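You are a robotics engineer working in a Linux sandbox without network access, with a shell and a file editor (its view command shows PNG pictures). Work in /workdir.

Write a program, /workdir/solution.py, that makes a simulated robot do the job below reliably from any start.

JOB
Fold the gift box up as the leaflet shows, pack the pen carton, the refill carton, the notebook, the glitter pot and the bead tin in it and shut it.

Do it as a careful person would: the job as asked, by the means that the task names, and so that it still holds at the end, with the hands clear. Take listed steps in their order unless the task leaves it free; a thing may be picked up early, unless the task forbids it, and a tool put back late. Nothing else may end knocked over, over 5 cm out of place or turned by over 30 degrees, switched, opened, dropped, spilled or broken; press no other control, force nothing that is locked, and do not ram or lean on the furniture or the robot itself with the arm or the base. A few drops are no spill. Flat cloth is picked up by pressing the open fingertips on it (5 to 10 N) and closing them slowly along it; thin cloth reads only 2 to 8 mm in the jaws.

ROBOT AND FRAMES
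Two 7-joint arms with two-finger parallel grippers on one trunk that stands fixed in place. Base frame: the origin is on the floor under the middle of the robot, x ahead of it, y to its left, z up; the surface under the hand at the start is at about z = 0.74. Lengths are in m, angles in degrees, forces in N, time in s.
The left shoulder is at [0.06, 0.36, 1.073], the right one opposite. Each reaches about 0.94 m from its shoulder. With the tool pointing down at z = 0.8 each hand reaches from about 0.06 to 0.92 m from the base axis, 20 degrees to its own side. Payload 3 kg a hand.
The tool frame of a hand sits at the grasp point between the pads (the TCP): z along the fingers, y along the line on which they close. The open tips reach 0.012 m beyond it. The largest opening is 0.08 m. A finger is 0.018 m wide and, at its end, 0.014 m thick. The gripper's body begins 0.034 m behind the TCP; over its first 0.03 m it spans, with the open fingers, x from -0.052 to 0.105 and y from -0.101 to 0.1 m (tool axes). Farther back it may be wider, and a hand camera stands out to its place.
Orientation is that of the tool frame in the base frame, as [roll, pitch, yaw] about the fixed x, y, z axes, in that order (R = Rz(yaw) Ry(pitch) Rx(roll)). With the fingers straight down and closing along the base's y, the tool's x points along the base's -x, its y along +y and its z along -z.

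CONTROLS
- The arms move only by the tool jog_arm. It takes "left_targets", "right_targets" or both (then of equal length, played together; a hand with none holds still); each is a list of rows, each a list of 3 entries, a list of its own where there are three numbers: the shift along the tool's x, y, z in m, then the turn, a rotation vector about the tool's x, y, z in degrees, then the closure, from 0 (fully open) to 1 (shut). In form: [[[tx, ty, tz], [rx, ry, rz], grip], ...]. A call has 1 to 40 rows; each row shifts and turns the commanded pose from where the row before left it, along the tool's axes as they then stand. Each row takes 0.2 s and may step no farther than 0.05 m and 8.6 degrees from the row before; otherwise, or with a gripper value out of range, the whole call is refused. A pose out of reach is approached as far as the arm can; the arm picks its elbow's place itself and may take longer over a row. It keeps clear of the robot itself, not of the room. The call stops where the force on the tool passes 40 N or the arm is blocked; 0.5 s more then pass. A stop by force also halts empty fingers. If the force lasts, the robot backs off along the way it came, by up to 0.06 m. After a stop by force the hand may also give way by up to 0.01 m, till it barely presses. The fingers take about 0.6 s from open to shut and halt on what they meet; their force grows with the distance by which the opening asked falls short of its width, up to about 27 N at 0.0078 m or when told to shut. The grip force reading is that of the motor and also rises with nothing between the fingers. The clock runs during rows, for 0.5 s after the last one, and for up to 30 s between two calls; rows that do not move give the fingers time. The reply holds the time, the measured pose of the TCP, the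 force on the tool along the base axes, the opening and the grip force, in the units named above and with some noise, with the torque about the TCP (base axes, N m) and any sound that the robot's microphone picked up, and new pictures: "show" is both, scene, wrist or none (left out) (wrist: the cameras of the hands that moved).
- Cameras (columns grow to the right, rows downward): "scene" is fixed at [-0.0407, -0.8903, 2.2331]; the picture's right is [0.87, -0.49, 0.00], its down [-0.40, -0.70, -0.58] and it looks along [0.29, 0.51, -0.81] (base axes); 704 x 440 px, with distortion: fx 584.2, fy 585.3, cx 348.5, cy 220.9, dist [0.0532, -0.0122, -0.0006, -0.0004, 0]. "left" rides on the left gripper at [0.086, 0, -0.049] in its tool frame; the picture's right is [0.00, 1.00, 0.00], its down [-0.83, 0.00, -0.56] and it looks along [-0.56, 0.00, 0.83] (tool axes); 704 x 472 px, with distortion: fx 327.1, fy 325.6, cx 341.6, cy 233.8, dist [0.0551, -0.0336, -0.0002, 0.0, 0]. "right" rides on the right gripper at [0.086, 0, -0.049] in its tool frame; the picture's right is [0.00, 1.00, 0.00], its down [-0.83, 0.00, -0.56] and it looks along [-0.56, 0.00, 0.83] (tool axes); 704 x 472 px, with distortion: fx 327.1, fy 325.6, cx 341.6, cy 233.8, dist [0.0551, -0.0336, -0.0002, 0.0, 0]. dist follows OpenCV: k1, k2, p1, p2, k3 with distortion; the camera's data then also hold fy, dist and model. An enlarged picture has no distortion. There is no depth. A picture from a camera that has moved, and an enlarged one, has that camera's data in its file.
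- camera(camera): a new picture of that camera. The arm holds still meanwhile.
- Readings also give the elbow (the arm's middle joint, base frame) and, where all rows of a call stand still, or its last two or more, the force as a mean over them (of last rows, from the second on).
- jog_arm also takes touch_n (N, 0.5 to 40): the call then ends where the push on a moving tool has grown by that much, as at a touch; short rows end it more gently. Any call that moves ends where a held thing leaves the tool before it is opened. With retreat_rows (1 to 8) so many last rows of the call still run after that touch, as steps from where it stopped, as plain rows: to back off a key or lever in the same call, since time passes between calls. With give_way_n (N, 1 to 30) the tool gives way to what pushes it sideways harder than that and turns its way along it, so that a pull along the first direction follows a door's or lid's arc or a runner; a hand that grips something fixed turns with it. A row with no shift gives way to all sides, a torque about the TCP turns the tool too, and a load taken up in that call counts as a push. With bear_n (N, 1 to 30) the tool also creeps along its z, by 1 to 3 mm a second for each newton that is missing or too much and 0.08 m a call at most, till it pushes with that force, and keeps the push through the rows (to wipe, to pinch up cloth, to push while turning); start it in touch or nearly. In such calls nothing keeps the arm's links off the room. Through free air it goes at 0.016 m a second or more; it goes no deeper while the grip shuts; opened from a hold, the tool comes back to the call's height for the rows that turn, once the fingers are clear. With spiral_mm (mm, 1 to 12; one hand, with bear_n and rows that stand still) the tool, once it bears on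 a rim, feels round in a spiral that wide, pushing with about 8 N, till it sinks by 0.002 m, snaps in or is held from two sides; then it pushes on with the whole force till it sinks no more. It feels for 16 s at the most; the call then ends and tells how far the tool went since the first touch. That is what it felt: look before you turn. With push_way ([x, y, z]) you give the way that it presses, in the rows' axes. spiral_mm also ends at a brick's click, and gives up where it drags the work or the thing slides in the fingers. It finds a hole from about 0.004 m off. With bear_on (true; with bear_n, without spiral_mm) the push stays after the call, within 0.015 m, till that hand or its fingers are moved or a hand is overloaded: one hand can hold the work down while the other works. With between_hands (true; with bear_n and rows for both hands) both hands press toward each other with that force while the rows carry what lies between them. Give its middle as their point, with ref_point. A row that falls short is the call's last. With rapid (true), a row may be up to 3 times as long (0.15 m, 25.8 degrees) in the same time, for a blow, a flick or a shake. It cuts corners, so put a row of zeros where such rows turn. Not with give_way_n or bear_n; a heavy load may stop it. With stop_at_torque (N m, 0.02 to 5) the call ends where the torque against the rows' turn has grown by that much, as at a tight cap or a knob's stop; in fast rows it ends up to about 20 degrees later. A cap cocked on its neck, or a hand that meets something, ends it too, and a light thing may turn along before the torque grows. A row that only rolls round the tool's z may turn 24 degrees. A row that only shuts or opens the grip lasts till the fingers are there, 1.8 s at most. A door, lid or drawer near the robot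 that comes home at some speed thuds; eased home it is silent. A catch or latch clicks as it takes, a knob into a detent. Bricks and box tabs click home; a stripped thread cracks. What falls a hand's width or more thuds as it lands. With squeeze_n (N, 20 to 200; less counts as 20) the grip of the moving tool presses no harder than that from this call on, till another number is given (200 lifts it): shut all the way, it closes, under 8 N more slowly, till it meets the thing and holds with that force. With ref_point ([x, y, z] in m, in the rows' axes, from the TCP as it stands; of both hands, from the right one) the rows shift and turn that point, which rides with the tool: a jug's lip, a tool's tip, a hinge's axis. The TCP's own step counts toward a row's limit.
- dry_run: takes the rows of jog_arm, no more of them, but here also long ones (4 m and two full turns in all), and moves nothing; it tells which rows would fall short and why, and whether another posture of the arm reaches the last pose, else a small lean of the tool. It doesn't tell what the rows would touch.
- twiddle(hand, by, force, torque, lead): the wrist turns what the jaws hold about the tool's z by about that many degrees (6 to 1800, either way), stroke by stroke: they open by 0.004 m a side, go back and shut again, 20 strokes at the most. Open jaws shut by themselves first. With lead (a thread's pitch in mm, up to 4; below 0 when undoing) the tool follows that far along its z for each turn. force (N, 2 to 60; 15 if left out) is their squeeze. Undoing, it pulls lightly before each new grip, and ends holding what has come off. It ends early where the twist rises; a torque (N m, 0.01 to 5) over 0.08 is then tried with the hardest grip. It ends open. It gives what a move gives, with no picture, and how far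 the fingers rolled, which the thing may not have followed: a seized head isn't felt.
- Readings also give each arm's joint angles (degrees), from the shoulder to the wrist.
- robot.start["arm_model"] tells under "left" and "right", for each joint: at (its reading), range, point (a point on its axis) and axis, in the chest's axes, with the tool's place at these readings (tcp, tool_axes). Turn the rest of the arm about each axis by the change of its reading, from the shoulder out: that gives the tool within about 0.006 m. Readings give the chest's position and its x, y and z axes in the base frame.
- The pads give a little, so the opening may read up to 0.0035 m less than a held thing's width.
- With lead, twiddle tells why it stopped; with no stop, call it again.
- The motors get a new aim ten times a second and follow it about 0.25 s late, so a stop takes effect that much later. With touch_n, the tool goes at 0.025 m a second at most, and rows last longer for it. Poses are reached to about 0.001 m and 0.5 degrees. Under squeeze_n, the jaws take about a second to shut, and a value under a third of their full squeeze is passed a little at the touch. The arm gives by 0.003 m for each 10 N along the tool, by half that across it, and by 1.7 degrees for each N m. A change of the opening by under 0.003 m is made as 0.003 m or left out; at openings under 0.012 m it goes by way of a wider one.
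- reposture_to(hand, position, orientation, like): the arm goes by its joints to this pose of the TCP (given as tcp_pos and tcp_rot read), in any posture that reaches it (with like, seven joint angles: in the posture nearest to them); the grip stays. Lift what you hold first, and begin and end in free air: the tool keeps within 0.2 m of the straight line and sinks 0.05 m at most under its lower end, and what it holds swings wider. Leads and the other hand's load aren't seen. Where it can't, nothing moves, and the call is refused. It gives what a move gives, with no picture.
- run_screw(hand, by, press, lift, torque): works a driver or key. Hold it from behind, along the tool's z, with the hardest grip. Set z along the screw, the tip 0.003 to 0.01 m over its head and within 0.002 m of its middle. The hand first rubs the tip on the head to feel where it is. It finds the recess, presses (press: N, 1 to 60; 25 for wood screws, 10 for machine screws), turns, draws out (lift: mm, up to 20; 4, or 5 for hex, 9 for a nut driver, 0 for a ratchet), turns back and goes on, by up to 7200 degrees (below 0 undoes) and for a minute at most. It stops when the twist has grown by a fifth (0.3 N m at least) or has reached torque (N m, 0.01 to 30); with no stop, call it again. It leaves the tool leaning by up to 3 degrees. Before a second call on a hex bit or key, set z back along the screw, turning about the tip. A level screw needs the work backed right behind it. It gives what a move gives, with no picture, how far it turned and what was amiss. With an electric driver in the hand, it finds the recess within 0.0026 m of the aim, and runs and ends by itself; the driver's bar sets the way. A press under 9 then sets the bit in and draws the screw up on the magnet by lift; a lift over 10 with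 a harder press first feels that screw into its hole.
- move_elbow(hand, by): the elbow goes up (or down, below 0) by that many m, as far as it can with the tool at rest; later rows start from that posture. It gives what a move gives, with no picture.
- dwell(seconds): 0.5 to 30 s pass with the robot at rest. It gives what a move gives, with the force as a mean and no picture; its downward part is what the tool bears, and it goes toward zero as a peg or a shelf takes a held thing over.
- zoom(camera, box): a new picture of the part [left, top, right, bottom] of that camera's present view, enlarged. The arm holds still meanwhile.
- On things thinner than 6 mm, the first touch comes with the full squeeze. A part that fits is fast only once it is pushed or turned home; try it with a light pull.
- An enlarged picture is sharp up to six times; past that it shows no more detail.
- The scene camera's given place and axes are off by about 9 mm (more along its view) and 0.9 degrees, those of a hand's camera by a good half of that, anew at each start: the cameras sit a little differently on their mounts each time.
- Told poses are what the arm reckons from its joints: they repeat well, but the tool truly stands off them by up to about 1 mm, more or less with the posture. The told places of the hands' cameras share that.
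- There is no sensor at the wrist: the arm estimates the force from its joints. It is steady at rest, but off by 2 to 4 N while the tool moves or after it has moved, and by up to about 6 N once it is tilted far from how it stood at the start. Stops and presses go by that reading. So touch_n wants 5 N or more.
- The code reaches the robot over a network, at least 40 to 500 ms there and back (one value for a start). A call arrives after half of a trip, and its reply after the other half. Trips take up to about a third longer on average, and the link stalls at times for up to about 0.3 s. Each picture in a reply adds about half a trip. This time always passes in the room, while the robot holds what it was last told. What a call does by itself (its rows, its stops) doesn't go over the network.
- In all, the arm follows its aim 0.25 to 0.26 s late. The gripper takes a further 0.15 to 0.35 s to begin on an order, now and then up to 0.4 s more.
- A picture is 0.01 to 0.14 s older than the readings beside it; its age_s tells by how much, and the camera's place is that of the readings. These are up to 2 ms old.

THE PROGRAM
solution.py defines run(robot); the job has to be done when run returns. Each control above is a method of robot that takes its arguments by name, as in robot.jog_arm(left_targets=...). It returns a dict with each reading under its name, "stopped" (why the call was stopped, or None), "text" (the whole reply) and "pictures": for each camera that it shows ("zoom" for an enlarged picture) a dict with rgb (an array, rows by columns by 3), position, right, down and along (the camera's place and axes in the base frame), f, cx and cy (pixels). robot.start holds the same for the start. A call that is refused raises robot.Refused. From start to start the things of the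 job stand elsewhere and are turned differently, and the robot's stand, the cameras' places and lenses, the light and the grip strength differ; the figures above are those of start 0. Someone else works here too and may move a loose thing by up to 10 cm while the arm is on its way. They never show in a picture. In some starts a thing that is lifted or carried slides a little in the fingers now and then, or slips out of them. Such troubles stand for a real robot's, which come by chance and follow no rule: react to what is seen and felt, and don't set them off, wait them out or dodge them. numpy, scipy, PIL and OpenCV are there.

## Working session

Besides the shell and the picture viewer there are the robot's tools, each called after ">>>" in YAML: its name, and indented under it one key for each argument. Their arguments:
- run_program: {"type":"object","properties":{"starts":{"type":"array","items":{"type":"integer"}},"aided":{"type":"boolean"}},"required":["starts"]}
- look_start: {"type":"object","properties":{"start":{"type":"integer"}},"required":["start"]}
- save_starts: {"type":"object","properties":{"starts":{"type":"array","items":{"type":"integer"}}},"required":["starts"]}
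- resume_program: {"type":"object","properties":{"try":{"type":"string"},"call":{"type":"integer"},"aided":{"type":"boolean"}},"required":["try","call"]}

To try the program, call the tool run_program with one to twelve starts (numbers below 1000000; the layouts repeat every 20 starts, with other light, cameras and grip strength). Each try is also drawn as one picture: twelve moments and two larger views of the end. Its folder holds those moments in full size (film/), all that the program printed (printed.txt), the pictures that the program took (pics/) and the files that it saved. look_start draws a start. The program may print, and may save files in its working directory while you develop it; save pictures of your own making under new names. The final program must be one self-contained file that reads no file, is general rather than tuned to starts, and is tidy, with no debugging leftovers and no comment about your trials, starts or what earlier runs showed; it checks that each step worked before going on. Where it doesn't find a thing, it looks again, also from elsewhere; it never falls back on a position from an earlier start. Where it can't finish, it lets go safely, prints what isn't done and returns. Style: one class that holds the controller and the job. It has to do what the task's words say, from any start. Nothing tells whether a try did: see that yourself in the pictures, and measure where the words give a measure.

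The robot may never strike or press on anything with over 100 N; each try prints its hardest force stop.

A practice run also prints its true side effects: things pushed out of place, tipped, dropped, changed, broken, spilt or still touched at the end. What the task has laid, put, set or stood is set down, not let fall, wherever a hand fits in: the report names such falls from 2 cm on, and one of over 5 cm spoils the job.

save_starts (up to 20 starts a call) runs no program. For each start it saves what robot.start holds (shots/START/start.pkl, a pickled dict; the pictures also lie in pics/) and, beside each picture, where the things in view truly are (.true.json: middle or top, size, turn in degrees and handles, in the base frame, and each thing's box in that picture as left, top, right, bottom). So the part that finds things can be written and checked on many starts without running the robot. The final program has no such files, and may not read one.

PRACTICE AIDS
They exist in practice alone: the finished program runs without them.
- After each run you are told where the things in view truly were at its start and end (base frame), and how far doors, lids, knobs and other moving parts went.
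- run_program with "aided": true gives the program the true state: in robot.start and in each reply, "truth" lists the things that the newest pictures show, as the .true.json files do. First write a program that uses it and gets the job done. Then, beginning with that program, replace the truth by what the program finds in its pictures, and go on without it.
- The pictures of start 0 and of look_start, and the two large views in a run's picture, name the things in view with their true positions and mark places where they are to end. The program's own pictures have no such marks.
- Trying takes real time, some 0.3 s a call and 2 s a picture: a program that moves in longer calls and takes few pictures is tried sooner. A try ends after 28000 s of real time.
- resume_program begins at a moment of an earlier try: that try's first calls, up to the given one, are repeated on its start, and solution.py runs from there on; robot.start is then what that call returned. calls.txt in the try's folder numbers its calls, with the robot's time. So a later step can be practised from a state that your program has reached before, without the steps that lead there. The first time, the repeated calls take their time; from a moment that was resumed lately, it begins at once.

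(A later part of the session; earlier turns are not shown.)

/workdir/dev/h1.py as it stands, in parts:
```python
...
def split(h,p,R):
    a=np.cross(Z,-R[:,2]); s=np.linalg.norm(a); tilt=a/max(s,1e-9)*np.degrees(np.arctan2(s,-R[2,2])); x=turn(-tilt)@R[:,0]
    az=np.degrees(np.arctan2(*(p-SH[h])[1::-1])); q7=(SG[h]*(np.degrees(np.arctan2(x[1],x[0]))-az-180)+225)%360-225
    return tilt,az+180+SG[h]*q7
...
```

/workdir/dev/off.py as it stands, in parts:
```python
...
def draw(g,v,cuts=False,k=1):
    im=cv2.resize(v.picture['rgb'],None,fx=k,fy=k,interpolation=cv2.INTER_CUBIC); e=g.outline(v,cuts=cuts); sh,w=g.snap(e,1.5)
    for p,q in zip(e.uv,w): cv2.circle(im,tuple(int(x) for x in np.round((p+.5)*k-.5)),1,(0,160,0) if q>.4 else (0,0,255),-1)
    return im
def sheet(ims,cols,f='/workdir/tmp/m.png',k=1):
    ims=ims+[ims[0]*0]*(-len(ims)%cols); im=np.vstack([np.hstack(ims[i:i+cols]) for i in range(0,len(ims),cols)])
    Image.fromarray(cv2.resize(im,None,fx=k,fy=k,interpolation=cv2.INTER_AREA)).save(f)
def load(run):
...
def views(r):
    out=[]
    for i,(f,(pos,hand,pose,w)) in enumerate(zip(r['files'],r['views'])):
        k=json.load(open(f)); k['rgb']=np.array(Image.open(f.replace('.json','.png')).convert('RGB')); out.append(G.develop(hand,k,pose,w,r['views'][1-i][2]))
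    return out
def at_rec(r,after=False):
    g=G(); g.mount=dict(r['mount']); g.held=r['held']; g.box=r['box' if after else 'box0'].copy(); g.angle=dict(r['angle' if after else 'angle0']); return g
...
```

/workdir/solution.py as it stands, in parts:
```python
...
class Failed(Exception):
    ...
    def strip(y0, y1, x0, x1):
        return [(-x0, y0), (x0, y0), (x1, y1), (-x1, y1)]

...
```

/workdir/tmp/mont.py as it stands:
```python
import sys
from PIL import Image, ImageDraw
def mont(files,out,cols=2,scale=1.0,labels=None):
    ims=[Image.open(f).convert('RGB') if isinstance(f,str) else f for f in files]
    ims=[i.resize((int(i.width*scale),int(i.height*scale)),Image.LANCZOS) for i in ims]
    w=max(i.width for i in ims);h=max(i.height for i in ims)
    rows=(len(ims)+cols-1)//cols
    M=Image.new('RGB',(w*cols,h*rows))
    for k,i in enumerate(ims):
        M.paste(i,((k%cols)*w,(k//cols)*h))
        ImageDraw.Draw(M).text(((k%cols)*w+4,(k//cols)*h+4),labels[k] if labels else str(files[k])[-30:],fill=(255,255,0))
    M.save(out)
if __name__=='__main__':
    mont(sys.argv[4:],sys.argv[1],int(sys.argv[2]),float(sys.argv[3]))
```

```bash
cd /workdir; for s in 62 66 73; do echo == $s; sed -n '/fold the far wing/,/fold the flap/p' runs/091_start$s/log.txt | cut -c1-230 | head -50; done
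```

```text
== 62
fold the far wing 227 384 rt 875
  place far wing [507.2 -69.4  -5. ] [0.] -> [507.2 -69.4  -5. ] [0.]
  look 231 d0.8 [ 1.8 -1.7 -0.1] 185 0.95 {'nbe': (96, 90)} 
  look 241 d0.3 [ 1.9 -1.4 -0. ] 77 0.76 {'nbe': (96, 90)} 
  ! 244 ['stopped in row 4 (left hand): the force on the tool passed its limit at 40 N (the readings are from after the stop) (hand on the other arm); the commanded pose is now the']
FAILED fold the far wing 244 stopped in row 4 (left hand): the force on the tool passed its limit at 40 N (the readings are from after the stop) (hand on the other arm); the commanded pose is now the measured one
  back off 244
  look 249 d2.4 [ 0.2 -1.2 -0. ] 510 0.97 {'fw': (84, 89), 'iw': (103, 93)} 
  look 251 d0.1 [ 0.3 -1.2 -0. ] 510 0.97 {'fw': (84, 89), 'iw': (104, 93), 'nfe': (84, 90), 'ffe': (83, 90), 'fwing': (1, 0)} 
  place far wing [507.2 -67.3  -5. ] [0.] -> [507.2 -67.3  -5. ] [0.]
  look 255 d0.9 [ 1.  -1.6 -0.2] 184 0.97 {'nbe': (96, 90)} 
  look 265 d0.6 [ 1.3 -1.5 -0. ] 78 0.81 {'nbe': (96, 90)} 
  ! 268 ['stopped in row 4 (left hand): the force on the tool passed its limit at 41 N (the readings are from after the stop); the commanded pose is now the measured one']
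FAILED fold the far wing 268 stopped in row 4 (left hand): the force on the tool passed its limit at 41 N (the readings are from after the stop); the commanded pose is now the measured one
  back off 268
  look 273 d0.9 [ 0.5 -1.1 -0.1] 512 0.97 {'fw': (84, 89), 'iw': (104, 93), 'nfe': (82, 90), 'ffe': (82, 90)} 
  look 275 d0.1 [ 0.5 -1.1 -0.1] 509 0.97 {'fw': (84, 89), 'iw': (104, 93), 'nfe': (81, 90), 'ffe': (80, 90), 'fwing': (1, 0)} 
  place far wing [507.4 -67.1  -5.1] [0.] -> [507.4 -67.1  -5.1] [0.]
  look 279 d0.9 [ 1.1 -1.5 -0.2] 184 0.97 {'nbe': (96, 90)} 
  look 289 d0.4 [ 1.4 -1.4 -0.1] 74 0.77 {'nbe': (96, 90)} 
  ! 292 ['stopped in row 3 (left hand): the force on the tool passed its limit at 40 N (the readings are from after the stop); the commanded pose is now the measured one']
FAILED fold the far wing 292 stopped in row 3 (left hand): the force on the tool passed its limit at 40 N (the readings are from after the stop); the commanded pose is now the measured one
  back off 292
  look 297 d1.9 [ 0.5 -0.8 -0. ] 512 0.98 {'fw': (84, 89), 'iw': (104, 93), 'nfe': (81, 90), 'ffe': (80, 90)} 
  look 299 d0.1 [ 0.5 -0.9 -0. ] 513 0.98 {'fw': (84, 89), 'iw': (104, 93), 'nfe': (80, 90), 'ffe': (81, 90), 'fwing': (1, 0)} 
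  place far wing [507.4 -65.9  -5. ] [0.] -> [507.4 -65.9  -5. ] [0.]
  look 303 d0.9 [ 1.2 -1.2 -0.1] 187 0.98 {'nbe': (96, 90)} 
  look 313 d0.5 [ 1.4 -1.1 -0.1] 74 0.77 {'nbe': (96, 90)} 
  look 329 d2.5 [ 0.8 -1.2  0.3] 143 0.85 {'nbe': (96, 90), 'fwing': (13, 13)} 
  look 335 d1.5 [ 1.5 -1.   0. ] 186 0.96 {'nbe': (96, 90)} 
  look 350 d0.7 [ 1.  -1.1  0.1] 135 0.95 {'nbe': (96, 90), 'fwing': (91, 91)} 
fold the near wing 350 539 rt 1228
  place near wing [508.9 -66.2  -5.9] [0.] -> [508.9 -66.2  -5.9] [0.]
  look 356 d1.3 [-0.2 -1.   0.2] 154 0.98 {'nbe': (96, 90)} 
  look 366 d0.4 [-0.2 -1.1  0.1] 77 0.78 {'nbe': (96, 90)} 
  look 382 d1.9 [ 0.5 -1.  -0.4] 144 0.87 {'nbe': (96, 90), 'nwing': (0, 0)} 
  look 386 d0.4 [ 0.1 -0.9 -0.4] 79 0.79 {'nbe': (96, 90)} 
  look 402 d2.2 [ 0.7 -1.6  0.2] 139 0.85 {'nbe': (96, 90), 'nwing': (14, 15)} 
  look 408 d1.8 [-1.  -1.4  0.3] 164 0.98 {'nbe': (96, 90)} 
  look 423 d1.1 [-0.3 -0.8  0.6] 102 0.96 {'nbe': (96, 90), 'nwing': (92, 91)} 
fold the flap 423 630 rt 1447
== 66
fold the far wing 228 336 rt 772
  place far wing [ 484.8 -127.    -5.2] [0.] -> [ 484.8 -127.    -5.2] [0.]
  look 232 d0.4 [ 0.2 -0.9 -0.3] 184 0.96 {'nbe': (94, 86), 'fbe': (92, 85)} 
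  look 242 d0.5 [ 0.3 -1.  -0.2] 50 0.62 {'nbe': (94, 86), 'fbe': (92, 85)} 
  ! 245 ['stopped in row 4 (left hand): the force on the tool passed its limit at 40 N (the readings are from after the stop) (hand on the other arm); the commanded pose is now the']
FAILED fold the far wing 245 stopped in row 4 (left hand): the force on the tool passed its limit at 40 N (the readings are from after the stop) (hand on the other arm); the commanded pose is now the measured one
  back off 245
  look 250 d0.7 [ 0.1 -0.5 -0.3] 436 0.96 {'wt': (56, 87), 'iw': (42, 92)} 
  look 252 d0.1 [ 0.  -0.5 -0.3] 435 0.96 {'wt': (56, 87), 'iw': (42, 92), 'nfe': (83, 90), 'ffe': (83, 90), 'fwing': (0, 0)} 
  place far wing [ 485.  -126.5   -5.3] [0.] -> [ 485.  -126.5   -5.3] [0.]
  look 256 d0.5 [ 0.4 -0.6 -0.3] 182 0.95 {'nbe': (94, 86), 'fbe': (92, 85)} 
  look 266 d0.5 [ 0.6 -0.6 -0.2] 53 0.62 {'nbe': (94, 86), 'fbe': (92, 85)} 
  ! 269 ['stopped in row 3 (left hand): the force on the tool passed its limit at 40 N (the readings are from after the stop) (hand on the other arm); the commanded pose is now the']
FAILED fold the far wing 269 stopped in row 3 (left hand): the force on the tool passed its limit at 40 N (the readings are from after the stop) (hand on the other arm); the commanded pose is now the measured one
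  back off 269
  look 274 d1.5 [ 0.5 -1.1 -0.3] 431 0.96 {'wt': (56, 87), 'iw': (42, 93), 'nfe': (82, 90), 'ffe': (82, 90)} 
  look 276 d0.1 [ 0.4 -1.2 -0.3] 427 0.96 {'wt': (56, 87), 'iw': (42, 93), 'nfe': (82, 90), 'ffe': (81, 90), 'fwing': (0, 0)} 
  place far wing [ 485.3 -125.2   -5.3] [0.] -> [ 485.3 -125.2   -5.3] [0.]
  look 280 d0.1 [ 0.4 -1.2 -0.3] 185 0.95 {'nbe': (94, 86), 'fbe': (92, 85)} 
  look 290 d0.6 [ 0.5 -1.3 -0.1] 56 0.71 {'nbe': (94, 86), 'fbe': (92, 85)} 
  ! 293 ['stopped in row 4 (left hand): the force on the tool passed its limit at 40 N (the readings are from after the stop) (hand on the other arm); the commanded pose is now the']
FAILED fold the far wing 293 stopped in row 4 (left hand): the force on the tool passed its limit at 40 N (the readings are from after the stop) (hand on the other arm); the commanded pose is now the measured one
  back off 293
  look 298 d1.0 [ 0.7 -0.5 -0.3] 431 0.97 {'wt': (56, 87), 'iw': (42, 93), 'nfe': (81, 90), 'ffe': (81, 90)} 
  look 300 d0.1 [ 0.7 -0.6 -0.3] 427 0.96 {'wt': (57, 87), 'iw': (42, 93), 'nfe': (81, 90), 'ffe': (81, 90), 'fwing': (0, 0)} 
  place far wing [ 485.6 -124.7   -5.3] [0.] -> [ 485.6 -124.7   -5.3] [0.]
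  look 304 d0.2 [ 0.7 -0.5 -0.3] 185 0.96 {'nbe': (94, 86), 'fbe': (92, 85)} 
  look 314 d0.4 [ 0.8 -0.6 -0.2] 58 0.69 {'nbe': (94, 86), 'fbe': (92, 85)} 
  ! 321 ['stopped in row 2 (left hand): the force on the tool passed its limit at 40 N (the readings are from after the stop) (hand on the other arm); the commanded pose is now the']
FAILED fold the far wing 321 stopped in row 2 (left hand): the force on the tool passed its limit at 40 N (the readings are from after the stop) (hand on the other arm); the commanded pose is now the measured one
  back off 321
  back off 322
end 269 MB 323 432 rt 978
== 73
fold the far wing 347 573 rt 1327
  place far wing [588.3 -93.9  -6.8] [0.] -> [588.3 -93.9  -6.8] [0.]
  look 351 d0.6 [ 0.9 -1.2  0.2] 183 0.96 {'nbe': (92, 83), 'fbe': (94, 84)} 
  look 361 d0.5 [ 0.7 -0.5  0.3] 45 0.82 {'nbe': (92, 83), 'fbe': (94, 84)} 
  ! 364 ['stopped in row 3 (left hand): the force on the tool passed its limit at 40 N (the readings are from after the stop); the commanded pose is now the measured one']
FAILED fold the far wing 364 stopped in row 3 (left hand): the force on the tool passed its limit at 40 N (the readings are from after the stop); the commanded pose is now the measured one
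  back off 364
  look 369 d0.5 [ 0.6 -1.   0.2] 436 0.98 {'fw': (84, 90), 'wt': (53, 80), 'iw': (40, 99)} 
  look 371 d0.2 [ 0.7 -0.9  0.2] 439 0.98 {'fw': (84, 90), 'wt': (53, 80), 'iw': (39, 99), 'nfe': (83, 90), 'ffe': (83, 90), 'fwing': (1, 0)} 
  place far wing [588.6 -94.   -6.8] [0.] -> [588.6 -94.   -6.8] [0.]
  look 375 d0.5 [ 0.8 -1.4  0.2] 189 0.95 {'nbe': (92, 83), 'fbe': (94, 84)} 
  look 385 d0.7 [ 0.9 -0.4  0.4] 58 0.94 {'nbe': (92, 83), 'fbe': (94, 84)} 
  look 401 d1.9 [ 0.  -0.2 -0.1] 145 0.86 {'nbe': (92, 83), 'fbe': (94, 84), 'fwing': (13, 14)} 
  look 407 d0.7 [ 1.  -0.5 -0.1] 135 0.96 {'nbe': (92, 83), 'fbe': (94, 84)} 
  look 422 d0.8 [-0.2 -1.2 -0.3] 73 0.92 {'nbe': (92, 83), 'fbe': (94, 84), 'fwing': (91, 91)} 
fold the near wing 422 674 rt 1557
  look 429 d3.6 [ 3.6 -0.9 -0.8] 305 0.95 {'wt': (54, 80), 'iw': (41, 99), 'nfe': (83, 90), 'nbe': (92, 83)} 
  look 436 d4.0 [ 4.3 -0.7 -0.9] 294 0.94 {'wt': (55, 80), 'iw': (41, 99), 'nfe': (83, 90), 'nbe': (92, 83)} 
  place near wing [588.6 -94.2  -7.3] [19.3] -> [592.3 -24.9  -2.9] [0.]
  look 440 d4.5 [ 0.3 -0.1 -0.4] 181 0.97 {'nbe': (92, 83), 'fbe': (93, 84)} 
  look 450 d0.4 [ 0.2 -0.4 -0.4] 50 0.83 {'nbe': (92, 83), 'fbe': (93, 84)} 
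  look 466 d2.8 [ 0.3 -0.9  0.2] 109 0.87 {'nbe': (92, 83), 'nwing': (0, 0), 'fbe': (93, 84)} 
  look 470 d0.3 [ 0.1 -1.1  0.2] 62 0.89 {'nbe': (92, 83), 'fbe': (93, 84)} 
  look 486 d2.4 [ 0.6 -0.8 -0.2] 104 0.82 {'nbe': (92, 83), 'nwing': (13, 13), 'fbe': (93, 84)} 
  look 492 d2.6 [-0.5 -0.4 -0.2] 116 0.89 {'nbe': (92, 83), 'fbe': (93, 84)} 
  look 507 d1.0 [-0.3 -0.6  0. ] 79 0.94 {'nbe': (92, 83), 'nwing': (92, 92), 'fbe': (93, 84)} 
fold the flap 507 784 rt 1800
```

```bash
cd /workdir; for s in 61 69 76 73; do echo == $s; sed -n '/fold the front wall/,/fold the far wing/p' runs/091_start$s/log.txt | cut -c1-200 | head -24; done; echo == 79; cut -c1-250 runs/091_start79/log.txt | head -40
```

```text
== 61
fold the front wall 193 331 rt 719
  look 197 d0.3 [-1.1  1.2 -0.4] 169 0.92  
  look 203 d0.5 [-1.4  0.8 -0.4] 41 0.98  
  look 213 d1.4 [-1.1  0.7 -0.3] 90 0.92 {'fw': (21, 20), 'wt': (1, 1), 'iw': (1, 1)} 
  look 220 d0.8 [-1.5  0.3 -0.4] 42 0.47 {'fw': (50, 48), 'wt': (1, 1), 'iw': (1, 1), 'nbe': (94, 88)} 
  ! 225 ['stopped in row 10 (left hand): the force on the tool passed its limit at 42 N (the readings are from after the stop); the commanded pose is now the measured one']
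FAILED fold the front wall 225 stopped in row 10 (left hand): the force on the tool passed its limit at 42 N (the readings are from after the stop); the commanded pose is now the measured one
  back off 225
  look 230 d3.7 [-0.3 -0.2 -0.3] 350 0.78 {'wt': (1, 47)} 
  look 232 d0.2 [-0.1 -0.3 -0.4] 390 0.75 {'fw': (47, 48), 'wt': (81, 47), 'iw': (98, 5)} 
  look 235 d1.7 [-0.2  1.  -0.6] 97 0.51 {'wt': (81, 47), 'iw': (98, 5), 'nbe': (94, 87), 'fbe': (92, 87)} 
  ! 243 ['stopped in row 14 (left hand): the force on the tool passed its limit at 41 N (the readings are from after the stop); the commanded pose is now the measured one']
FAILED fold the front wall 243 stopped in row 14 (left hand): the force on the tool passed its limit at 41 N (the readings are from after the stop); the commanded pose is now the measured one
  back off 243
  look 248 d9.8 [-0.7  8.3  0.4] 372 0.72 {'fw': (46, 32), 'wt': (82, 54), 'iw': (98, 6)} 
  look 250 d4.2 [-0.6  4.1  0.4] 346 0.82 {'fw': (34, 32), 'wt': (51, 54), 'iw': (18, 6)} 
  look 253 d1.8 [-0.7  2.4  0.3] 115 0.68 {'iw': (17, 6), 'nbe': (94, 87), 'fbe': (92, 87)} 
  look 263 d1.9 [-1.3  1.3 -0. ] 66 0.84 {'fw': (42, 21), 'wt': (2, 49), 'iw': (0, 5), 'nbe': (94, 87), 'fbe': (92, 87)} 
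  look 282 d2.4 [-0.3 -0.3 -0.5] 373 0.77 {'fw': (89, 12), 'wt': (80, 19), 'iw': (97, 3), 'nfe': (89, 82), 'ffe': (89, 82)} 
  look 284 d0.2 [-0.4 -0.5 -0.4] 386 0.79 {'fw': (81, 12), 'wt': (51, 19), 'iw': (42, 3), 'nfe': (89, 82), 'ffe': (89, 82)} 
FAILED fold the front wall 284 the tabs of the inner wall do not hold
  back off 284
  look 289 d0.1 [-0.4 -0.5 -0.5] 380 0.78 {'fw': (81, 12), 'wt': (51, 19), 'iw': (42, 3), 'nfe': (89, 82), 'ffe': (89, 82)} 
  look 291 d0.3 [-0.3 -0.3 -0.5] 422 0.91 {'fw': (14, 12), 'wt': (8, 19), 'iw': (9, 3), 'nfe': (89, 82), 'ffe': (89, 82)} 
== 69
fold the front wall 182 342 rt 711
  look 186 d0.9 [-1.2 -0.3 -0.4] 144 0.88 {'fbe': (96, 91)} 
  look 192 d0.4 [-1.5 -0.4 -0.3] 46 0.92 {'fbe': (96, 91)} 
  look 202 d1.2 [-1.7  0.6 -0.5] 80 0.93 {'fw': (21, 21), 'wt': (1, 1), 'iw': (2, 1), 'fbe': (96, 91)} 
  look 209 d1.3 [-2.1 -0.2 -0.7] 34 0.45 {'fw': (50, 47), 'wt': (1, 1), 'iw': (1, 1), 'fbe': (96, 90)} 
  ! 214 ['stopped in row 9 (left hand): the force on the tool passed its limit at 40 N (the readings are from after the stop); the commanded pose is now the measured one']
FAILED fold the front wall 214 stopped in row 9 (left hand): the force on the tool passed its limit at 40 N (the readings are from after the stop); the commanded pose is now the measured one
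  back off 214
  look 219 d5.4 [-0.7 -1.3  0.5] 408 0.90 {'wt': (1, 48), 'ffe': (78, 84)} 
  look 221 d0.2 [-0.6 -1.4  0.5] 448 0.86 {'fw': (47, 48), 'wt': (81, 48), 'iw': (98, 4), 'ffe': (78, 84)} 
  look 224 d1.7 [-0.6  0.   0.7] 131 0.74 {'wt': (81, 48), 'iw': (98, 4), 'nbe': (92, 87), 'fbe': (96, 90)} 
  look 246 d3.4 [-0.2 -1.8  0.3] 347 0.70 {'fw': (92, 22), 'wt': (82, 62), 'iw': (98, 5), 'nfe': (89, 83), 'ffe': (89, 82)} 
  look 248 d0.1 [-0.2 -1.9  0.3] 327 0.81 {'fw': (40, 22), 'wt': (49, 62), 'iw': (61, 5), 'nfe': (89, 83), 'ffe': (89, 82)} 
FAILED fold the front wall 248 the tabs of the inner wall do not hold
  back off 248
  look 253 d0.2 [-0.4 -1.8  0.3] 332 0.77 {'fw': (40, 22), 'wt': (49, 62), 'iw': (61, 5), 'nfe': (89, 83), 'ffe': (89, 82)} 
  look 255 d0.2 [-0.4 -2.   0.3] 400 0.94 {'fw': (22, 22), 'wt': (48, 62), 'iw': (21, 5), 'nfe': (89, 83), 'ffe': (89, 82)} 
  look 258 d0.9 [-0.2 -1.1  0.3] 138 0.84 {'wt': (48, 62), 'iw': (21, 5), 'nbe': (92, 86), 'ffe': (89, 82), 'fbe': (97, 88)} 
  look 268 d2.6 [ 0.5 -3.   0.7] 25 0.42 {'fw': (52, 22), 'wt': (1, 62), 'iw': (1, 5), 'nbe': (92, 85), 'ffe': (89, 82), 'fbe': (97, 86)} 
  look 287 d2.9 [-0.8 -1.5  0.3] 374 0.76 {'fw': (89, 12), 'wt': (81, 26), 'iw': (98, 2), 'nfe': (89, 83), 'ffe': (89, 81)} 
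  look 289 d0.2 [-0.7 -1.7  0.3] 374 0.80 {'fw': (84, 12), 'wt': (53, 26), 'iw': (40, 2), 'nfe': (89, 83), 'ffe': (89, 81)} 
fold the far wing 289 559 rt 1222
== 76
fold the front wall 183 256 rt 642
  look 187 d0.8 [0.2 0.  0.9] 140 0.93  
  look 193 d1.6 [-0.7 -0.1  0.6] 51 0.85  
  look 203 d0.9 [-0.4  0.4  0.6] 72 0.95 {'fw': (19, 19), 'wt': (1, 1), 'iw': (2, 1), 'fbe': (92, 86)} 
  look 210 d0.8 [-0.2  0.9  0.5] 61 0.91 {'fw': (46, 47), 'wt': (2, 1), 'iw': (2, 1), 'nfe': (76, 84), 'fbe': (92, 84)} 
  ! 219 ['heard: click, click']
  look 227 d4.2 [-0.8 -2.5  0.2] 452 0.91 {'wt': (81, 88), 'iw': (98, 91)} 
  look 229 d0.3 [-0.6 -2.4  0.2] 476 0.90 {'fw': (81, 89), 'wt': (88, 88), 'iw': (102, 91)} 
FAILED fold the front wall 229 the tabs of the inner wall do not hold
  back off 229
  look 234 d0.2 [-0.7 -2.3  0.2] 487 0.92 {'fw': (81, 89), 'iw': (103, 91)} 
  look 236 d0.1 [-0.7 -2.4  0.2] 488 0.92 {'fw': (80, 89), 'wt': (88, 88), 'iw': (102, 91), 'nfe': (83, 90), 'ffe': (84, 90)} 
  look 239 d1.6 [-0.7 -0.8  0.2] 191 0.91 {'fw': (81, 89), 'iw': (103, 91), 'nfe': (83, 90), 'fbe': (92, 84)} 
  ! 243 ['stopped in row 19 (left hand): the force on the tool passed its limit at 59 N (the readings are from after the stop); the commanded pose is now the measured one']
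FAILED fold the front wall 243 stopped in row 19 (left hand): the force on the tool passed its limit at 59 N (the readings are from after the stop); the commanded pose is now the measured one
  back off 243
  look 248 d3.6 [-0.2 -2.   0.1] 489 0.93 {'fw': (81, 89), 'iw': (103, 88), 'nfe': (81, 90), 'ffe': (82, 90)} 
  look 250 d0.2 [ 0.  -2.1  0.1] 489 0.93 {'fw': (75, 89), 'wt': (91, 91), 'iw': (99, 88), 'nfe': (81, 90), 'ffe': (82, 90)} 
  look 253 d1.9 [ 0.2 -0.5  0.3] 189 0.93 {'fw': (76, 89), 'iw': (99, 88), 'nfe': (81, 90), 'fbe': (92, 84)} 
  ! 257 ['stopped in row 18 (left hand): the force on the tool passed its limit at 40 N (the readings are from after the stop); the commanded pose is now the measured one']
FAILED fold the front wall 257 stopped in row 18 (left hand): the force on the tool passed its limit at 40 N (the readings are from after the stop); the commanded pose is now the measured one
  back off 257
  look 262 d2.9 [-0.5 -2.   0. ] 501 0.94 {'fw': (77, 89), 'iw': (99, 88), 'nfe': (80, 90), 'ffe': (80, 90)} 
  look 264 d0.2 [-0.3 -2.1  0. ] 498 0.94 {'fw': (81, 89), 'wt': (88, 91), 'iw': (102, 88), 'nfe': (80, 90), 'ffe': (80, 90)} 
== 73
fold the front wall 242 377 rt 849
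  look 246 d1.4 [ 0.7  0.7 -0.2] 134 0.91  
  look 252 d0.8 [ 0.   0.6 -0.3] 53 0.93  
  look 262 d1.2 [-0.4  0.7 -0.1] 83 0.92 {'fw': (22, 22), 'wt': (1, 1), 'iw': (2, 1), 'fbe': (94, 88)} 
  look 269 d1.1 [-0.5  0.1 -0.4] 37 0.45 {'fw': (52, 47), 'wt': (1, 1), 'iw': (1, 1), 'nbe': (92, 86), 'fbe': (94, 88)} 
  ! 274 ['stopped in row 9 (left hand): the force on the tool passed its limit at 46 N (the readings are from after the stop); the commanded pose is now the measured one']
FAILED fold the front wall 274 stopped in row 9 (left hand): the force on the tool passed its limit at 46 N (the readings are from after the stop); the commanded pose is now the measured one
  back off 274
  look 279 d18.4 [-0.1  8.8  0.4] 261 0.64  
  look 281 d9.5 [-0.3 -0.7  0.4] 326 0.81 {'fw': (35, 47), 'wt': (2, 1), 'iw': (2, 1)} 
  look 284 d1.9 [-0.6  1.1  0.3] 68 0.49 {'fw': (35, 47), 'nbe': (92, 86), 'fbe': (94, 87)} 
  look 294 d0.7 [-0.8  0.6  0.2] 38 0.49 {'fw': (52, 50), 'wt': (1, 1), 'iw': (1, 1), 'nbe': (92, 83), 'fbe': (94, 85)} 
  ! 299 ['stopped in row 10 (left hand): the force on the tool passed its limit at 47 N (the readings are from after the stop); the commanded pose is now the measured one']
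FAILED fold the front wall 299 stopped in row 10 (left hand): the force on the tool passed its limit at 47 N (the readings are from after the stop); the commanded pose is now the measured one
  back off 299
  look 304 d20.9 [ 1.3 -0.1  0.1] 295 0.82 {'wt': (2, 12)} 
  look 306 d1.0 [ 1.  -1.1  0.2] 285 0.81 {'fw': (50, 50), 'wt': (8, 12), 'iw': (5, 2)} 
  look 309 d1.5 [0.5 0.4 0.2] 95 0.61 {'nbe': (92, 83), 'fbe': (94, 84)} 
  ! 317 ['stopped in row 11 (left hand): the force on the tool passed its limit at 45 N (the readings are from after the stop); the commanded pose is now the measured one']
FAILED fold the front wall 317 stopped in row 11 (left hand): the force on the tool passed its limit at 45 N (the readings are from after the stop); the commanded pose is now the measured one
  back off 317
  look 322 d10.0 [ 0.8 -0.5  0. ] 297 0.82 {'wt': (9, 28), 'iw': (6, 24)} 
  look 324 d0.1 [ 0.8 -0.6  0. ] 367 0.91 {'fw': (49, 53), 'wt': (51, 28), 'iw': (19, 24)} 
  look 327 d1.6 [0.  0.8 0. ] 98 0.65 {'wt': (51, 28), 'nbe': (92, 83), 'fbe': (94, 84)} 
== 79
find the card 0 0 rt 0
  room box [ 358.9 -162.6    5.9] [-1.1  0.4 -0.1] edge 216.0 board [538. 184.   8.] leaf [ 608. -298.    7.] foot 231 [10.  10.   9.9  9.9  9.8  9.9 10.   9.9]
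fold the near side 19 58 rt 108
  look 22 d0.4 [-0.7  0.8 -0.1] 260 0.82  
  look 29 d0.5 [-1.1  0.6 -0.1] 77 0.58  
  look 45 d3.1 [-1.6  0.1  0.2] 135 0.71 {'ns': (10, 11), 'nfe': (0, 0), 'nbe': (0, 0)} 
  look 51 d1.0 [-0.5 -0.2  0.3] 154 0.93  
  ! 60 ['left hand out of reach, approached as far as the arm can: row 10 (row 10: the arm would meet the other arm; short by 0.004 m and 0.0 degrees)']
FAILED fold the near side 60 a pose of the left hand is out of reach
  back off 60
  ! 61 ['left hand out of reach, approached as far as the arm can: row 1 (row 1: the arm would meet the other arm; short by 0.009 m and 0.0 degrees)']
  ! 62 ['left hand out of reach, approached as far as the arm can: row 1 (row 1: the arm would meet the other arm; short by 0.039 m and 0.0 degrees)']
  back off 62
  ! 63 ['left hand out of reach, approached as far as the arm can: row 3 (row 3: the arm would meet the other arm; short by 0.009 m and 0.0 degrees)']
  look 67 d13.2 [-1.1 -0.  -0.4] 460 0.97  
  look 69 d0.2 [-0.9 -0.  -0.5] 458 0.98 {'nfe': (-1, 0)} {'ns': 20, 'nbe': -2}
  look 72 d1.1 [-0.7  1.  -0.4] 183 0.99  
  ! 76 ['left hand out of reach, approached as far as the arm can: row 5 (row 5: the arm would meet the other arm; short by 0.016 m and 1.0 degrees)']
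FAILED fold the near side 76 a pose of the left hand is out of reach
  back off 76
  look 81 d1.5 [-0.8 -0.1 -0.4] 464 0.97  
  look 83 d0.0 [-0.8 -0.1 -0.4] 465 0.97 {'nfe': (-1, 0)} {'ns': 20, 'nbe': -2}
  look 86 d1.2 [-0.5  1.  -0.3] 181 0.98  
  ! 90 ['left hand out of reach, approached as far as the arm can: row 5 (row 5: the arm would meet the other arm; short by 0.017 m and 1.0 degrees)']
FAILED fold the near side 90 a pose of the left hand is out of reach
  back off 90
  back off 91
end 270 MB 92 156 rt 317
```

```bash
cd /workdir; ls runs/091_start66 | head -20; ls runs/091_start66/film; sed -n 225,250p runs/091_start66/calls.txt | cut -c1-250; for s in 62 63 65 66 67 70 73; do echo $s; grep 'wing' runs/091_start$s/margin.txt | cut -c1-100| head -8; done
```

```text
calls.txt
dev.pkl
film
film.png
log.txt
margin.txt
pics
printed.txt
solution.py
00_0s.png
01_36s.png
02_59s.png
03_84s.png
04_107s.png
05_129s.png
06_161s.png
07_189s.png
08_241s.png
09_305s.png
10_362s.png
11_432s.png
225 336.6 s camera
226 336.9 s camera
227 337.2 s camera
228 337.5 s camera
229 341.6 s jog_arm
230 341.8 s dry_run
231 341.9 s camera
232 342.2 s camera
233 343.5 s jog_arm
234 343.6 s dry_run
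235 345.9 s jog_arm
236 346.1 s dry_run
237 346.9 s jog_arm
238 347.1 s dry_run
239 349.9 s jog_arm
240 350.1 s dry_run
241 350.2 s camera
242 350.4 s camera
243 351.5 s jog_arm
244 351.7 s dry_run
245 353.4 s jog_arm
246 355.9 s jog_arm
247 358.8 s jog_arm
248 360.6 s jog_arm
249 360.8 s camera
250 361.0 s camera
62
63
65
66
67
70
73
```

```bash
cd /workdir; python3 tmp/mont.py tmp/m.png 2 1.0 runs/091_start66/film/10_362s.png runs/091_start66/film/11_432s.png $(ls runs/091_start66/pics/*241*.png runs/091_start66/pics/*242*.png 2>/dev/null); ls runs/091_start66/pics | sed -n 100,140p | tr '\n' ' '; cat dev/kin.py | head -50
```

```text
241_left.png 242_right.json 242_right.png 259_left.json 259_left.png 260_right.json 260_right.png 261_left.json 261_left.png 262_right.json 262_right.png 265_left.json 265_left.png 266_right.json 266_right.png 276_left.json 276_left.png 277_right.json 277_right.png 284_left.json 284_left.png 285_right.json 285_right.png 286_left.json 286_left.png 287_right.json 287_right.png 291_left.json 291_left.png 292_right.json 292_right.png 301_left.json 301_left.png 302_right.json 302_right.png 310_left.json 310_left.png 311_right.json 311_right.png 312_left.json 312_left.png def fk(m,q):
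    P=np.array(m['point']); A=np.array(m['axis']); A/=np.linalg.norm(A,axis=1)[:,None]; t=np.array(m['tcp']); T=np.array(m['tool'])
    for i in range(7):
        R=Rot.from_rotvec(A[i]*np.radians(q[i]-m['at'][i])).as_matrix()
        P[i+1:]=(P[i+1:]-P[i])@R.T+P[i]; A[i+1:]=A[i+1:]@R.T; t=R@(t-P[i])+P[i]; T=R@T
    return t+V(0,0,1.073),T,np.vstack([np.cross(A,t-P).T,A.T]),P+V(0,0,1.073)
def ik(m,p,R,q3=0,q7=None):
    lo,hi=np.array(m['range']).T; best=None
    for s7 in ((-150,-50,50,150) if q7 is None else (q7,)):
        q=np.array(m['at'],float); q[2]=q3; q[6]=np.clip(s7,lo[6],hi[6]); q[1]=30; q[3]=90; q[5]=60
        for k in range(60):
            t,T,J,P=fk(m,q); e=np.r_[p-t,Rot.from_matrix(R@T.T).as_rotvec()*0.3]; J[3:]*=0.3; J[:,2]=0
            if np.linalg.norm(e)<2e-4: break
            dq=np.degrees(J.T@np.linalg.solve(J@J.T+1e-3*np.eye(6),e)); q=np.clip(q+dq*min(1,20/abs(dq).max()),lo+2,hi-2)
        c=(round(np.linalg.norm(e),3),-min(q[6]-lo[6],hi[6]-q[6]))
        if best is None or c<best[0]: best=(c,q)
    return best[1],best[0][0]
```

View /workdir/tmp/m.png

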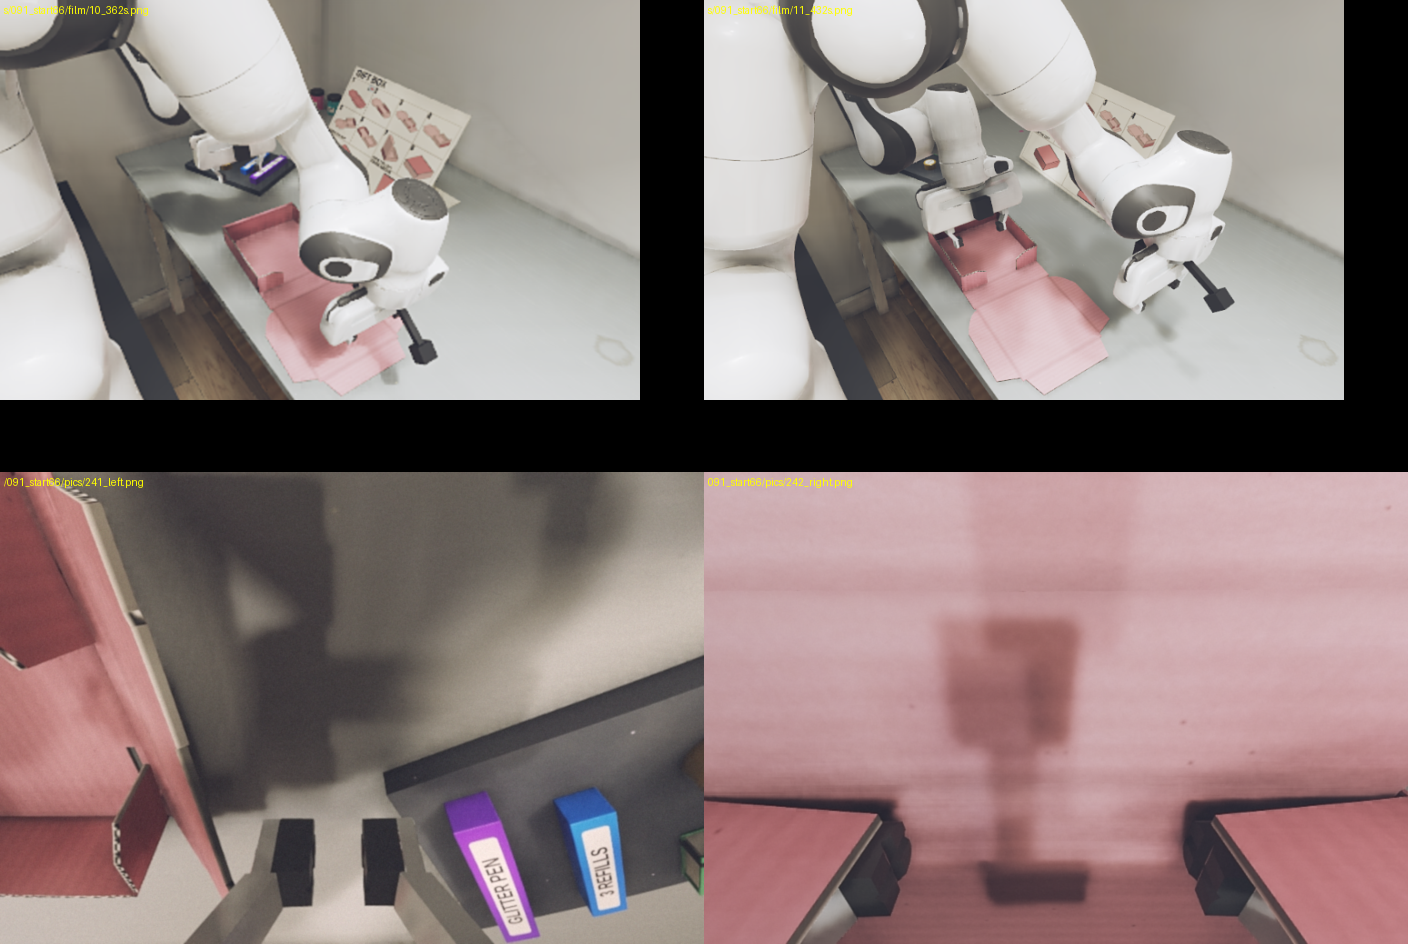

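```bash
cd /workdir; python3 - <<'E'
import glob,collections
M=collections.defaultdict(dict)
for f in sorted(glob.glob('runs/091_*/margin.txt')):
    s=f.split('start')[1].split('/')[0]
    for l in open(f):
        p=l.strip().split('|')
        try: m=int(p[3])
        except: print(l); continue
        k=(p[0],p[1],int(p[2])); M[k][s]=min(m,M[k].get(s,99))
L=open('runs/091_start66/solution.py').read().split('\n')
for k in sorted(M,key=lambda k:(k[0],k[2])):
    if min(M[k].values())<22: print(k, M[k]); print('      ',L[k[2]-1].strip()[:110])
E
grep -h room runs/091_*/log.txt | cut -c1-120
```

```text
('fold the front ears', 'fold_ears left', 946) {'70': 17, '73': 32}
       self.travel(hand, at((24, 36)), 75)
('fold the front ears', 'fold_ears left', 947) {'62': 35, '70': 11, '73': 26}
       self.move(hand, [at((1.5, 36), (-3, 0)), at((24, 36)), at((24, 62))], 50)
('fold the front wall', 'roll_front left', 991) {'61': 7, '62': 8, '63': 7, '65': 9, '66': 10, '67': 10, '69': 8, '70': 9, '71': 9, '73': 0, '76': 11}
       self.move('left', way, 40)
('fold the near side', 'pry left', 836) {'61': 30, '62': 35, '63': 14, '65': 7, '66': 21, '67': 6, '69': 4, '70': 4, '71': 11, '76': 32}
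       self.travel(hand, heel((length + 3, 9)))
('fold the near side', 'pry left', 838) {'61': 30, '62': 35, '63': 15, '65': 6, '66': 21, '67': 5, '69': 4, '70': 4, '71': 11, '76': 33}
       self.move(hand, [heel((length + 3, 7))], 15)
('fold the near side', 'pry left', 840) {'61': 30, '62': 35, '63': 16, '65': 7, '66': 24, '67': 6, '69': 4, '70': 5, '71': 11, '76': 34}
       self.move(hand, [heel((length + 3, 0.6)), heel((length + 3, 0.4), (0, -5))], 15)
('fold the near side', 'pry left', 842) {'61': 27, '62': 36, '63': 11, '65': 6, '66': 19, '67': 5, '69': 1, '70': 4, '71': 11, '76': 31, '79': 36}
       self.move(hand, [heel((length + 3, ground), (0, -1)), heel((length, ground), (0, -1)),
('fold the near side', 'sweep left', 871) {'61': 22, '63': 34, '66': 20, '76': 26}
       self.travel(hand, at((edge[0] + 4, min(edge[1] - gap, lever))), 40 + edge[1])
('fold the near side', 'sweep left', 878) {'61': 21, '66': 20, '76': 27}
       self.move(hand, way, 50)
  room box [ 477.8 -151.8   -0.6] [-0.2  1.2 -0.6] edge 216.0 board [432. 220.   6.] leaf [ 620. -206.   -3.] foot 145 [
  room box [555.  -28.6 -14.2] [ 1.  -1.6 -0.2] edge 318.0 board [528. 322.  30.] leaf [792. -88.  14.] foot 216 [ 9.9 1
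  room box [ 532.9 -169.1   -5.5] [-0.1 -0.1  0.5] edge 368.0 board [602. 228.  12.] leaf [ 754. -164.   -2.] foot 221 [
  room box [ 569.9 -149.8  -14. ] [-0.1  0.2  0. ] edge 318.0 board [560. 318.  40.] leaf [ 756. -114.    8.] foot 189 [
  room box [ 492.4 -172.8   16. ] [ 0.4 -0.8  0. ] edge 316.0 board [602. 258. 112.] leaf [812. -28.  -3.] foot 312 [ 9.
  room box [ 590.2 -209.2   -8. ] [-0.8 -0.2 -0. ] edge 316.0 board [526. 268.  50.] leaf [ 750. -116.   -6.] foot 149 [
  room box [522.1 -38.1  21.4] [-0.9 -0.1  0.4] edge 316.0 board [466. 334. 178.] leaf [744.  -8.  18.] foot 220 [10.  1
  room box [ 577.4 -201.    -1.9] [1.4 0.  0.1] edge 418.0 board [586. 244. 102.] leaf [ 812. -198.    0.] foot 235 [10.
  room box [559.4 -73.6  10.7] [ 0.4 -0.6 -0.3] edge 416.0 board [734. 360. 146.] leaf [786. -42.  -6.] foot 222 [ 9.9  
  room box [583.7 -45.7 -31.6] [-0.3 -0.7  0.4] edge 416.0 board [644. 360.  28.] leaf [874. -10.   0.] foot 290 [ 9.9 1
  room box [ 464.4 -148.2   -7. ] [-0.6  0.8 -0. ] edge 316.0 board [534. 234.   2.] leaf [ 738. -228.   15.] foot 244 [
  room box [ 358.9 -162.6    5.9] [-1.1  0.4 -0.1] edge 216.0 board [538. 184.   8.] leaf [ 608. -298.    7.] foot 231 [
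```

```bash
cd /workdir; sed -n 212,228p runs/091_start61/calls.txt; grep 'front wall' runs/091_start61/margin.txt | head; echo; sed -n 203,216p runs/091_start69/calls.txt;  grep 'front wall' runs/091_start69/margin.txt | head -5; for s in 61 62 63 65 66 67 69 70 71 73 76; do echo $s $(sed -n '/fold the front wall/,/fold the far wing/p' runs/091_start$s/log.txt | sed -n 5,6p | cut -c1-120); done; cat tmp/st48.py tmp/ml.py tmp/ex.py
```

```text
212 366.2 s camera
213 366.8 s camera
214 369.4 s jog_arm
215 372.8 s jog_arm
216 373.1 s dry_run
217 378.0 s dwell
218 380.3 s jog_arm
219 380.7 s camera
220 381.3 s camera
221 383.9 s jog_arm
222 385.8 s jog_arm
223 390.4 s jog_arm
224 390.8 s dry_run
225 393.6 s jog_arm
226 396.1 s jog_arm
227 400.1 s jog_arm
228 402.6 s jog_arm
fold the front wall|roll_front left|991|7|[ 440. -139.    3.]|224
fold the front wall|roll_front left|991|7|[ 443. -158.    2.]|267
fold the front wall|latch left|1009|26|[ 443. -158.    2.]|277
fold the front wall|roll_front left|991|9|[ 442. -157.    2.]|308
fold the front wall|latch left|1009|27|[ 442. -157.    2.]|318

203 384.1 s jog_arm
204 387.6 s jog_arm
205 388.2 s dry_run
206 393.2 s dwell
207 395.6 s jog_arm
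208 396.3 s camera
209 397.1 s camera
210 400.0 s jog_arm
211 402.0 s jog_arm
212 406.6 s jog_arm
213 407.1 s dry_run
214 409.8 s jog_arm
215 412.7 s jog_arm
216 416.7 s jog_arm
fold the front wall|roll_front left|991|10|[515. -36.  -4.]|213
fold the front wall|latch left|1009|30|[516. -40.  -3.]|241
fold the front wall|roll_front left|991|8|[516. -44.  -3.]|272
fold the front wall|latch left|1009|26|[516. -44.  -3.]|282
61 look 220 d0.8 [-1.5 0.3 -0.4] 42 0.47 {'fw': (50, 48), 'wt': (1, 1), 'iw': (1, 1), 'nbe': (94, 88)} ! 225 ['stopped in row 10 (left hand): the force on the tool passed its limit at 42 N (the readings are from after the
62 look 210 d0.9 [ 2. -1.8 0.1] 59 0.89 {'fw': (48, 48), 'wt': (1, 1), 'iw': (1, 1), 'nfe': (78, 84), 'nbe': (96, 90)} ! 217 ['heard: click, click']
63 look 199 d1.0 [-0.2 0.1 -0.4] 38 0.88 {'fw': (48, 48), 'wt': (1, 1), 'iw': (1, 1), 'nbe': (92, 86), 'fbe': (96, 87)} ! 206 ['heard: click, click']
65 look 209 d0.9 [-0.7 0.2 0.3] 67 0.84 {'fw': (47, 47), 'wt': (1, 1), 'iw': (0, 1), 'nbe': (92, 86)} ! 216 ['heard: click, click']
66 look 209 d0.9 [0.2 0.5 0. ] 48 0.98 {'fw': (47, 47), 'wt': (2, 1), 'iw': (2, 1), 'ns': (86, 81), 'nbe': (94, 86), 'fbe ! 218 ['heard: click, click']
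67 look 210 d0.7 [-0.1 -0.5 0.2] 47 0.82 {'fw': (46, 47), 'wt': (1, 1), 'iw': (1, 1), 'nfe': (76, 83)} ! 219 ['heard: click, click']
69 look 209 d1.3 [-2.1 -0.2 -0.7] 34 0.45 {'fw': (50, 47), 'wt': (1, 1), 'iw': (1, 1), 'fbe': (96, 90)} ! 214 ['stopped in row 9 (left hand): the force on the tool passed its limit at 40 N (the readings are from after the
70 look 209 d0.9 [ 0.1 0.5 -0.3] 36 0.88 {'fw': (48, 47), 'wt': (1, 1), 'iw': (1, 1), 'fbe': (94, 87)} ! 218 ['heard: click, click']
71 look 209 d0.4 [ 0.8 0.8 -0.6] 68 0.76 {'fw': (59, 47), 'wt': (1, 1), 'iw': (1, 1), 'nbe': (92, 86), 'fbe': (92, 85)} ! 214 ['stopped in row 9 (left hand): the force on the tool passed its limit at 45 N (the readings are from after the
73 look 269 d1.1 [-0.5 0.1 -0.4] 37 0.45 {'fw': (52, 47), 'wt': (1, 1), 'iw': (1, 1), 'nbe': (92, 86), 'fbe': (94, 88)} ! 274 ['stopped in row 9 (left hand): the force on the tool passed its limit at 46 N (the readings are from after the
76 look 210 d0.8 [-0.2 0.9 0.5] 61 0.91 {'fw': (46, 47), 'wt': (2, 1), 'iw': (2, 1), 'nfe': (76, 84), 'fbe': (92, 84)} ! 219 ['heard: click, click']
BOX=[486.63130508605406, -90.97162011364817, -8.679500210913215]
ANG={'floor': 0.0, 'front wall': 46.4859686696529, 'wall top': 1.0627376168317433, 'inner wall': 1.6553703323125557, 'back wall': 0.3, 'lid': -0.0, 'flap': 0.0, 'near side': 84.10000000000078, 'near front ear': 78.5, 'near back ear': 88.6, 'near wing': -0.2869318057230589, 'far side': 81.1271564616264, 'far front ear': 78.3989563358269, 'far back ear': 89.1, 'far wing': 0.0}
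def MAIN(d):
    d.box = vec(*BOX); d.angle.update(ANG); d.held = ('right', (0, -74))
    for h in HANDS: d.aim[h] = Pose(*d.measured(h), 14 if h == 'left' else 80)
    pad = Pad('left', (0, 96.5), (0, 1), (-1, 0)); F0 = d.force('left'); mv = d.move
    def logged(hand, way, *a, **k):
        if hand == 'left' and d.on: k['show'] = 'wrist'
        try: mv(hand, way, *a, **k)
        finally:
            if 'show' in k:
                g = lambda n: d.T[TN[n]]['now']; p = d.place_of('left'); t = d.tbox()
                print('|', vec(g('front wall'), g('wall top'), g('inner wall')), vec(p[1] - 96.5, p[2]), (d.force('left') - F0)[1:], 'w%.1f' % d.width('left'), d.now['left_finger_force'], 'R%.0f' % d.force('right')[2], 'box%.1f' % ((t - d.box) @ spin(t[2]))[1], d.T['gift box']['tilt'], [l[:75] for l in d.now['text'].split('\n') if 'heard' in l or 'stopped' in l or 'reach' in l])
    d.move = logged; d.on = False
    d.roll_front(pad); d.on = True
    def jaws(opening, z, lean=0, out=HALF):
        return d.at(pad, (out, z), opening=opening, y=max(opening, 9.4) / 2, lean=lean)
    EXP(d, jaws)
def EXP(d, J):
    pad = Pad('left', (0, 96.5), (0, 1), (-1, 0)); I = partial(d.at, pad, opening=48, y=-24)
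    d.feel('left', [I((-35, 40), (1, -6)), I((-33.5, 32), (3, -5))], 40)
    for u, z, f in ((-27, 24, (4, -3)), (-22, 23, (6, 0)), (-18, 25, (8, 1)), (-14, 27, (9, 2)), (-10, 28, (10, 2)), (-7.5, 28, (12, 0)), (-7.5, 18, (12, -8)), (-7.5, 9, (12, -8)), (-7.5, 6, (12, -15)), (-7.5, 6, (12, -25))):
        d.feel('left', [I((u, z), f)], 20)
    d.feel('left', [I((-12, 10)), I((-20, 14)), I((-20, 70))], 40)
```

```bash
cd /workdir; cat > tmp/a1.py <<'E'
exec(open('dev/off.py').read())
ims=[]
for s,n in ((61,220),(69,209),(73,269),(76,210)):
    D=load(f'091_start{s}')
    r=[r for r in D['log'] if r['n']==n][0]
    vs=views(r)
    g=at_rec(r,True); ims.append(draw(g,vs[0],True))
    g.box=r['tbox']; g.angle.update(r['tang']); ims.append(draw(g,vs[0],True)); ims.append(draw(g,vs[1],True))
sheet(ims,3,k=0.75)
E
python3 tmp/a1.py
```

```text
(no output)
```

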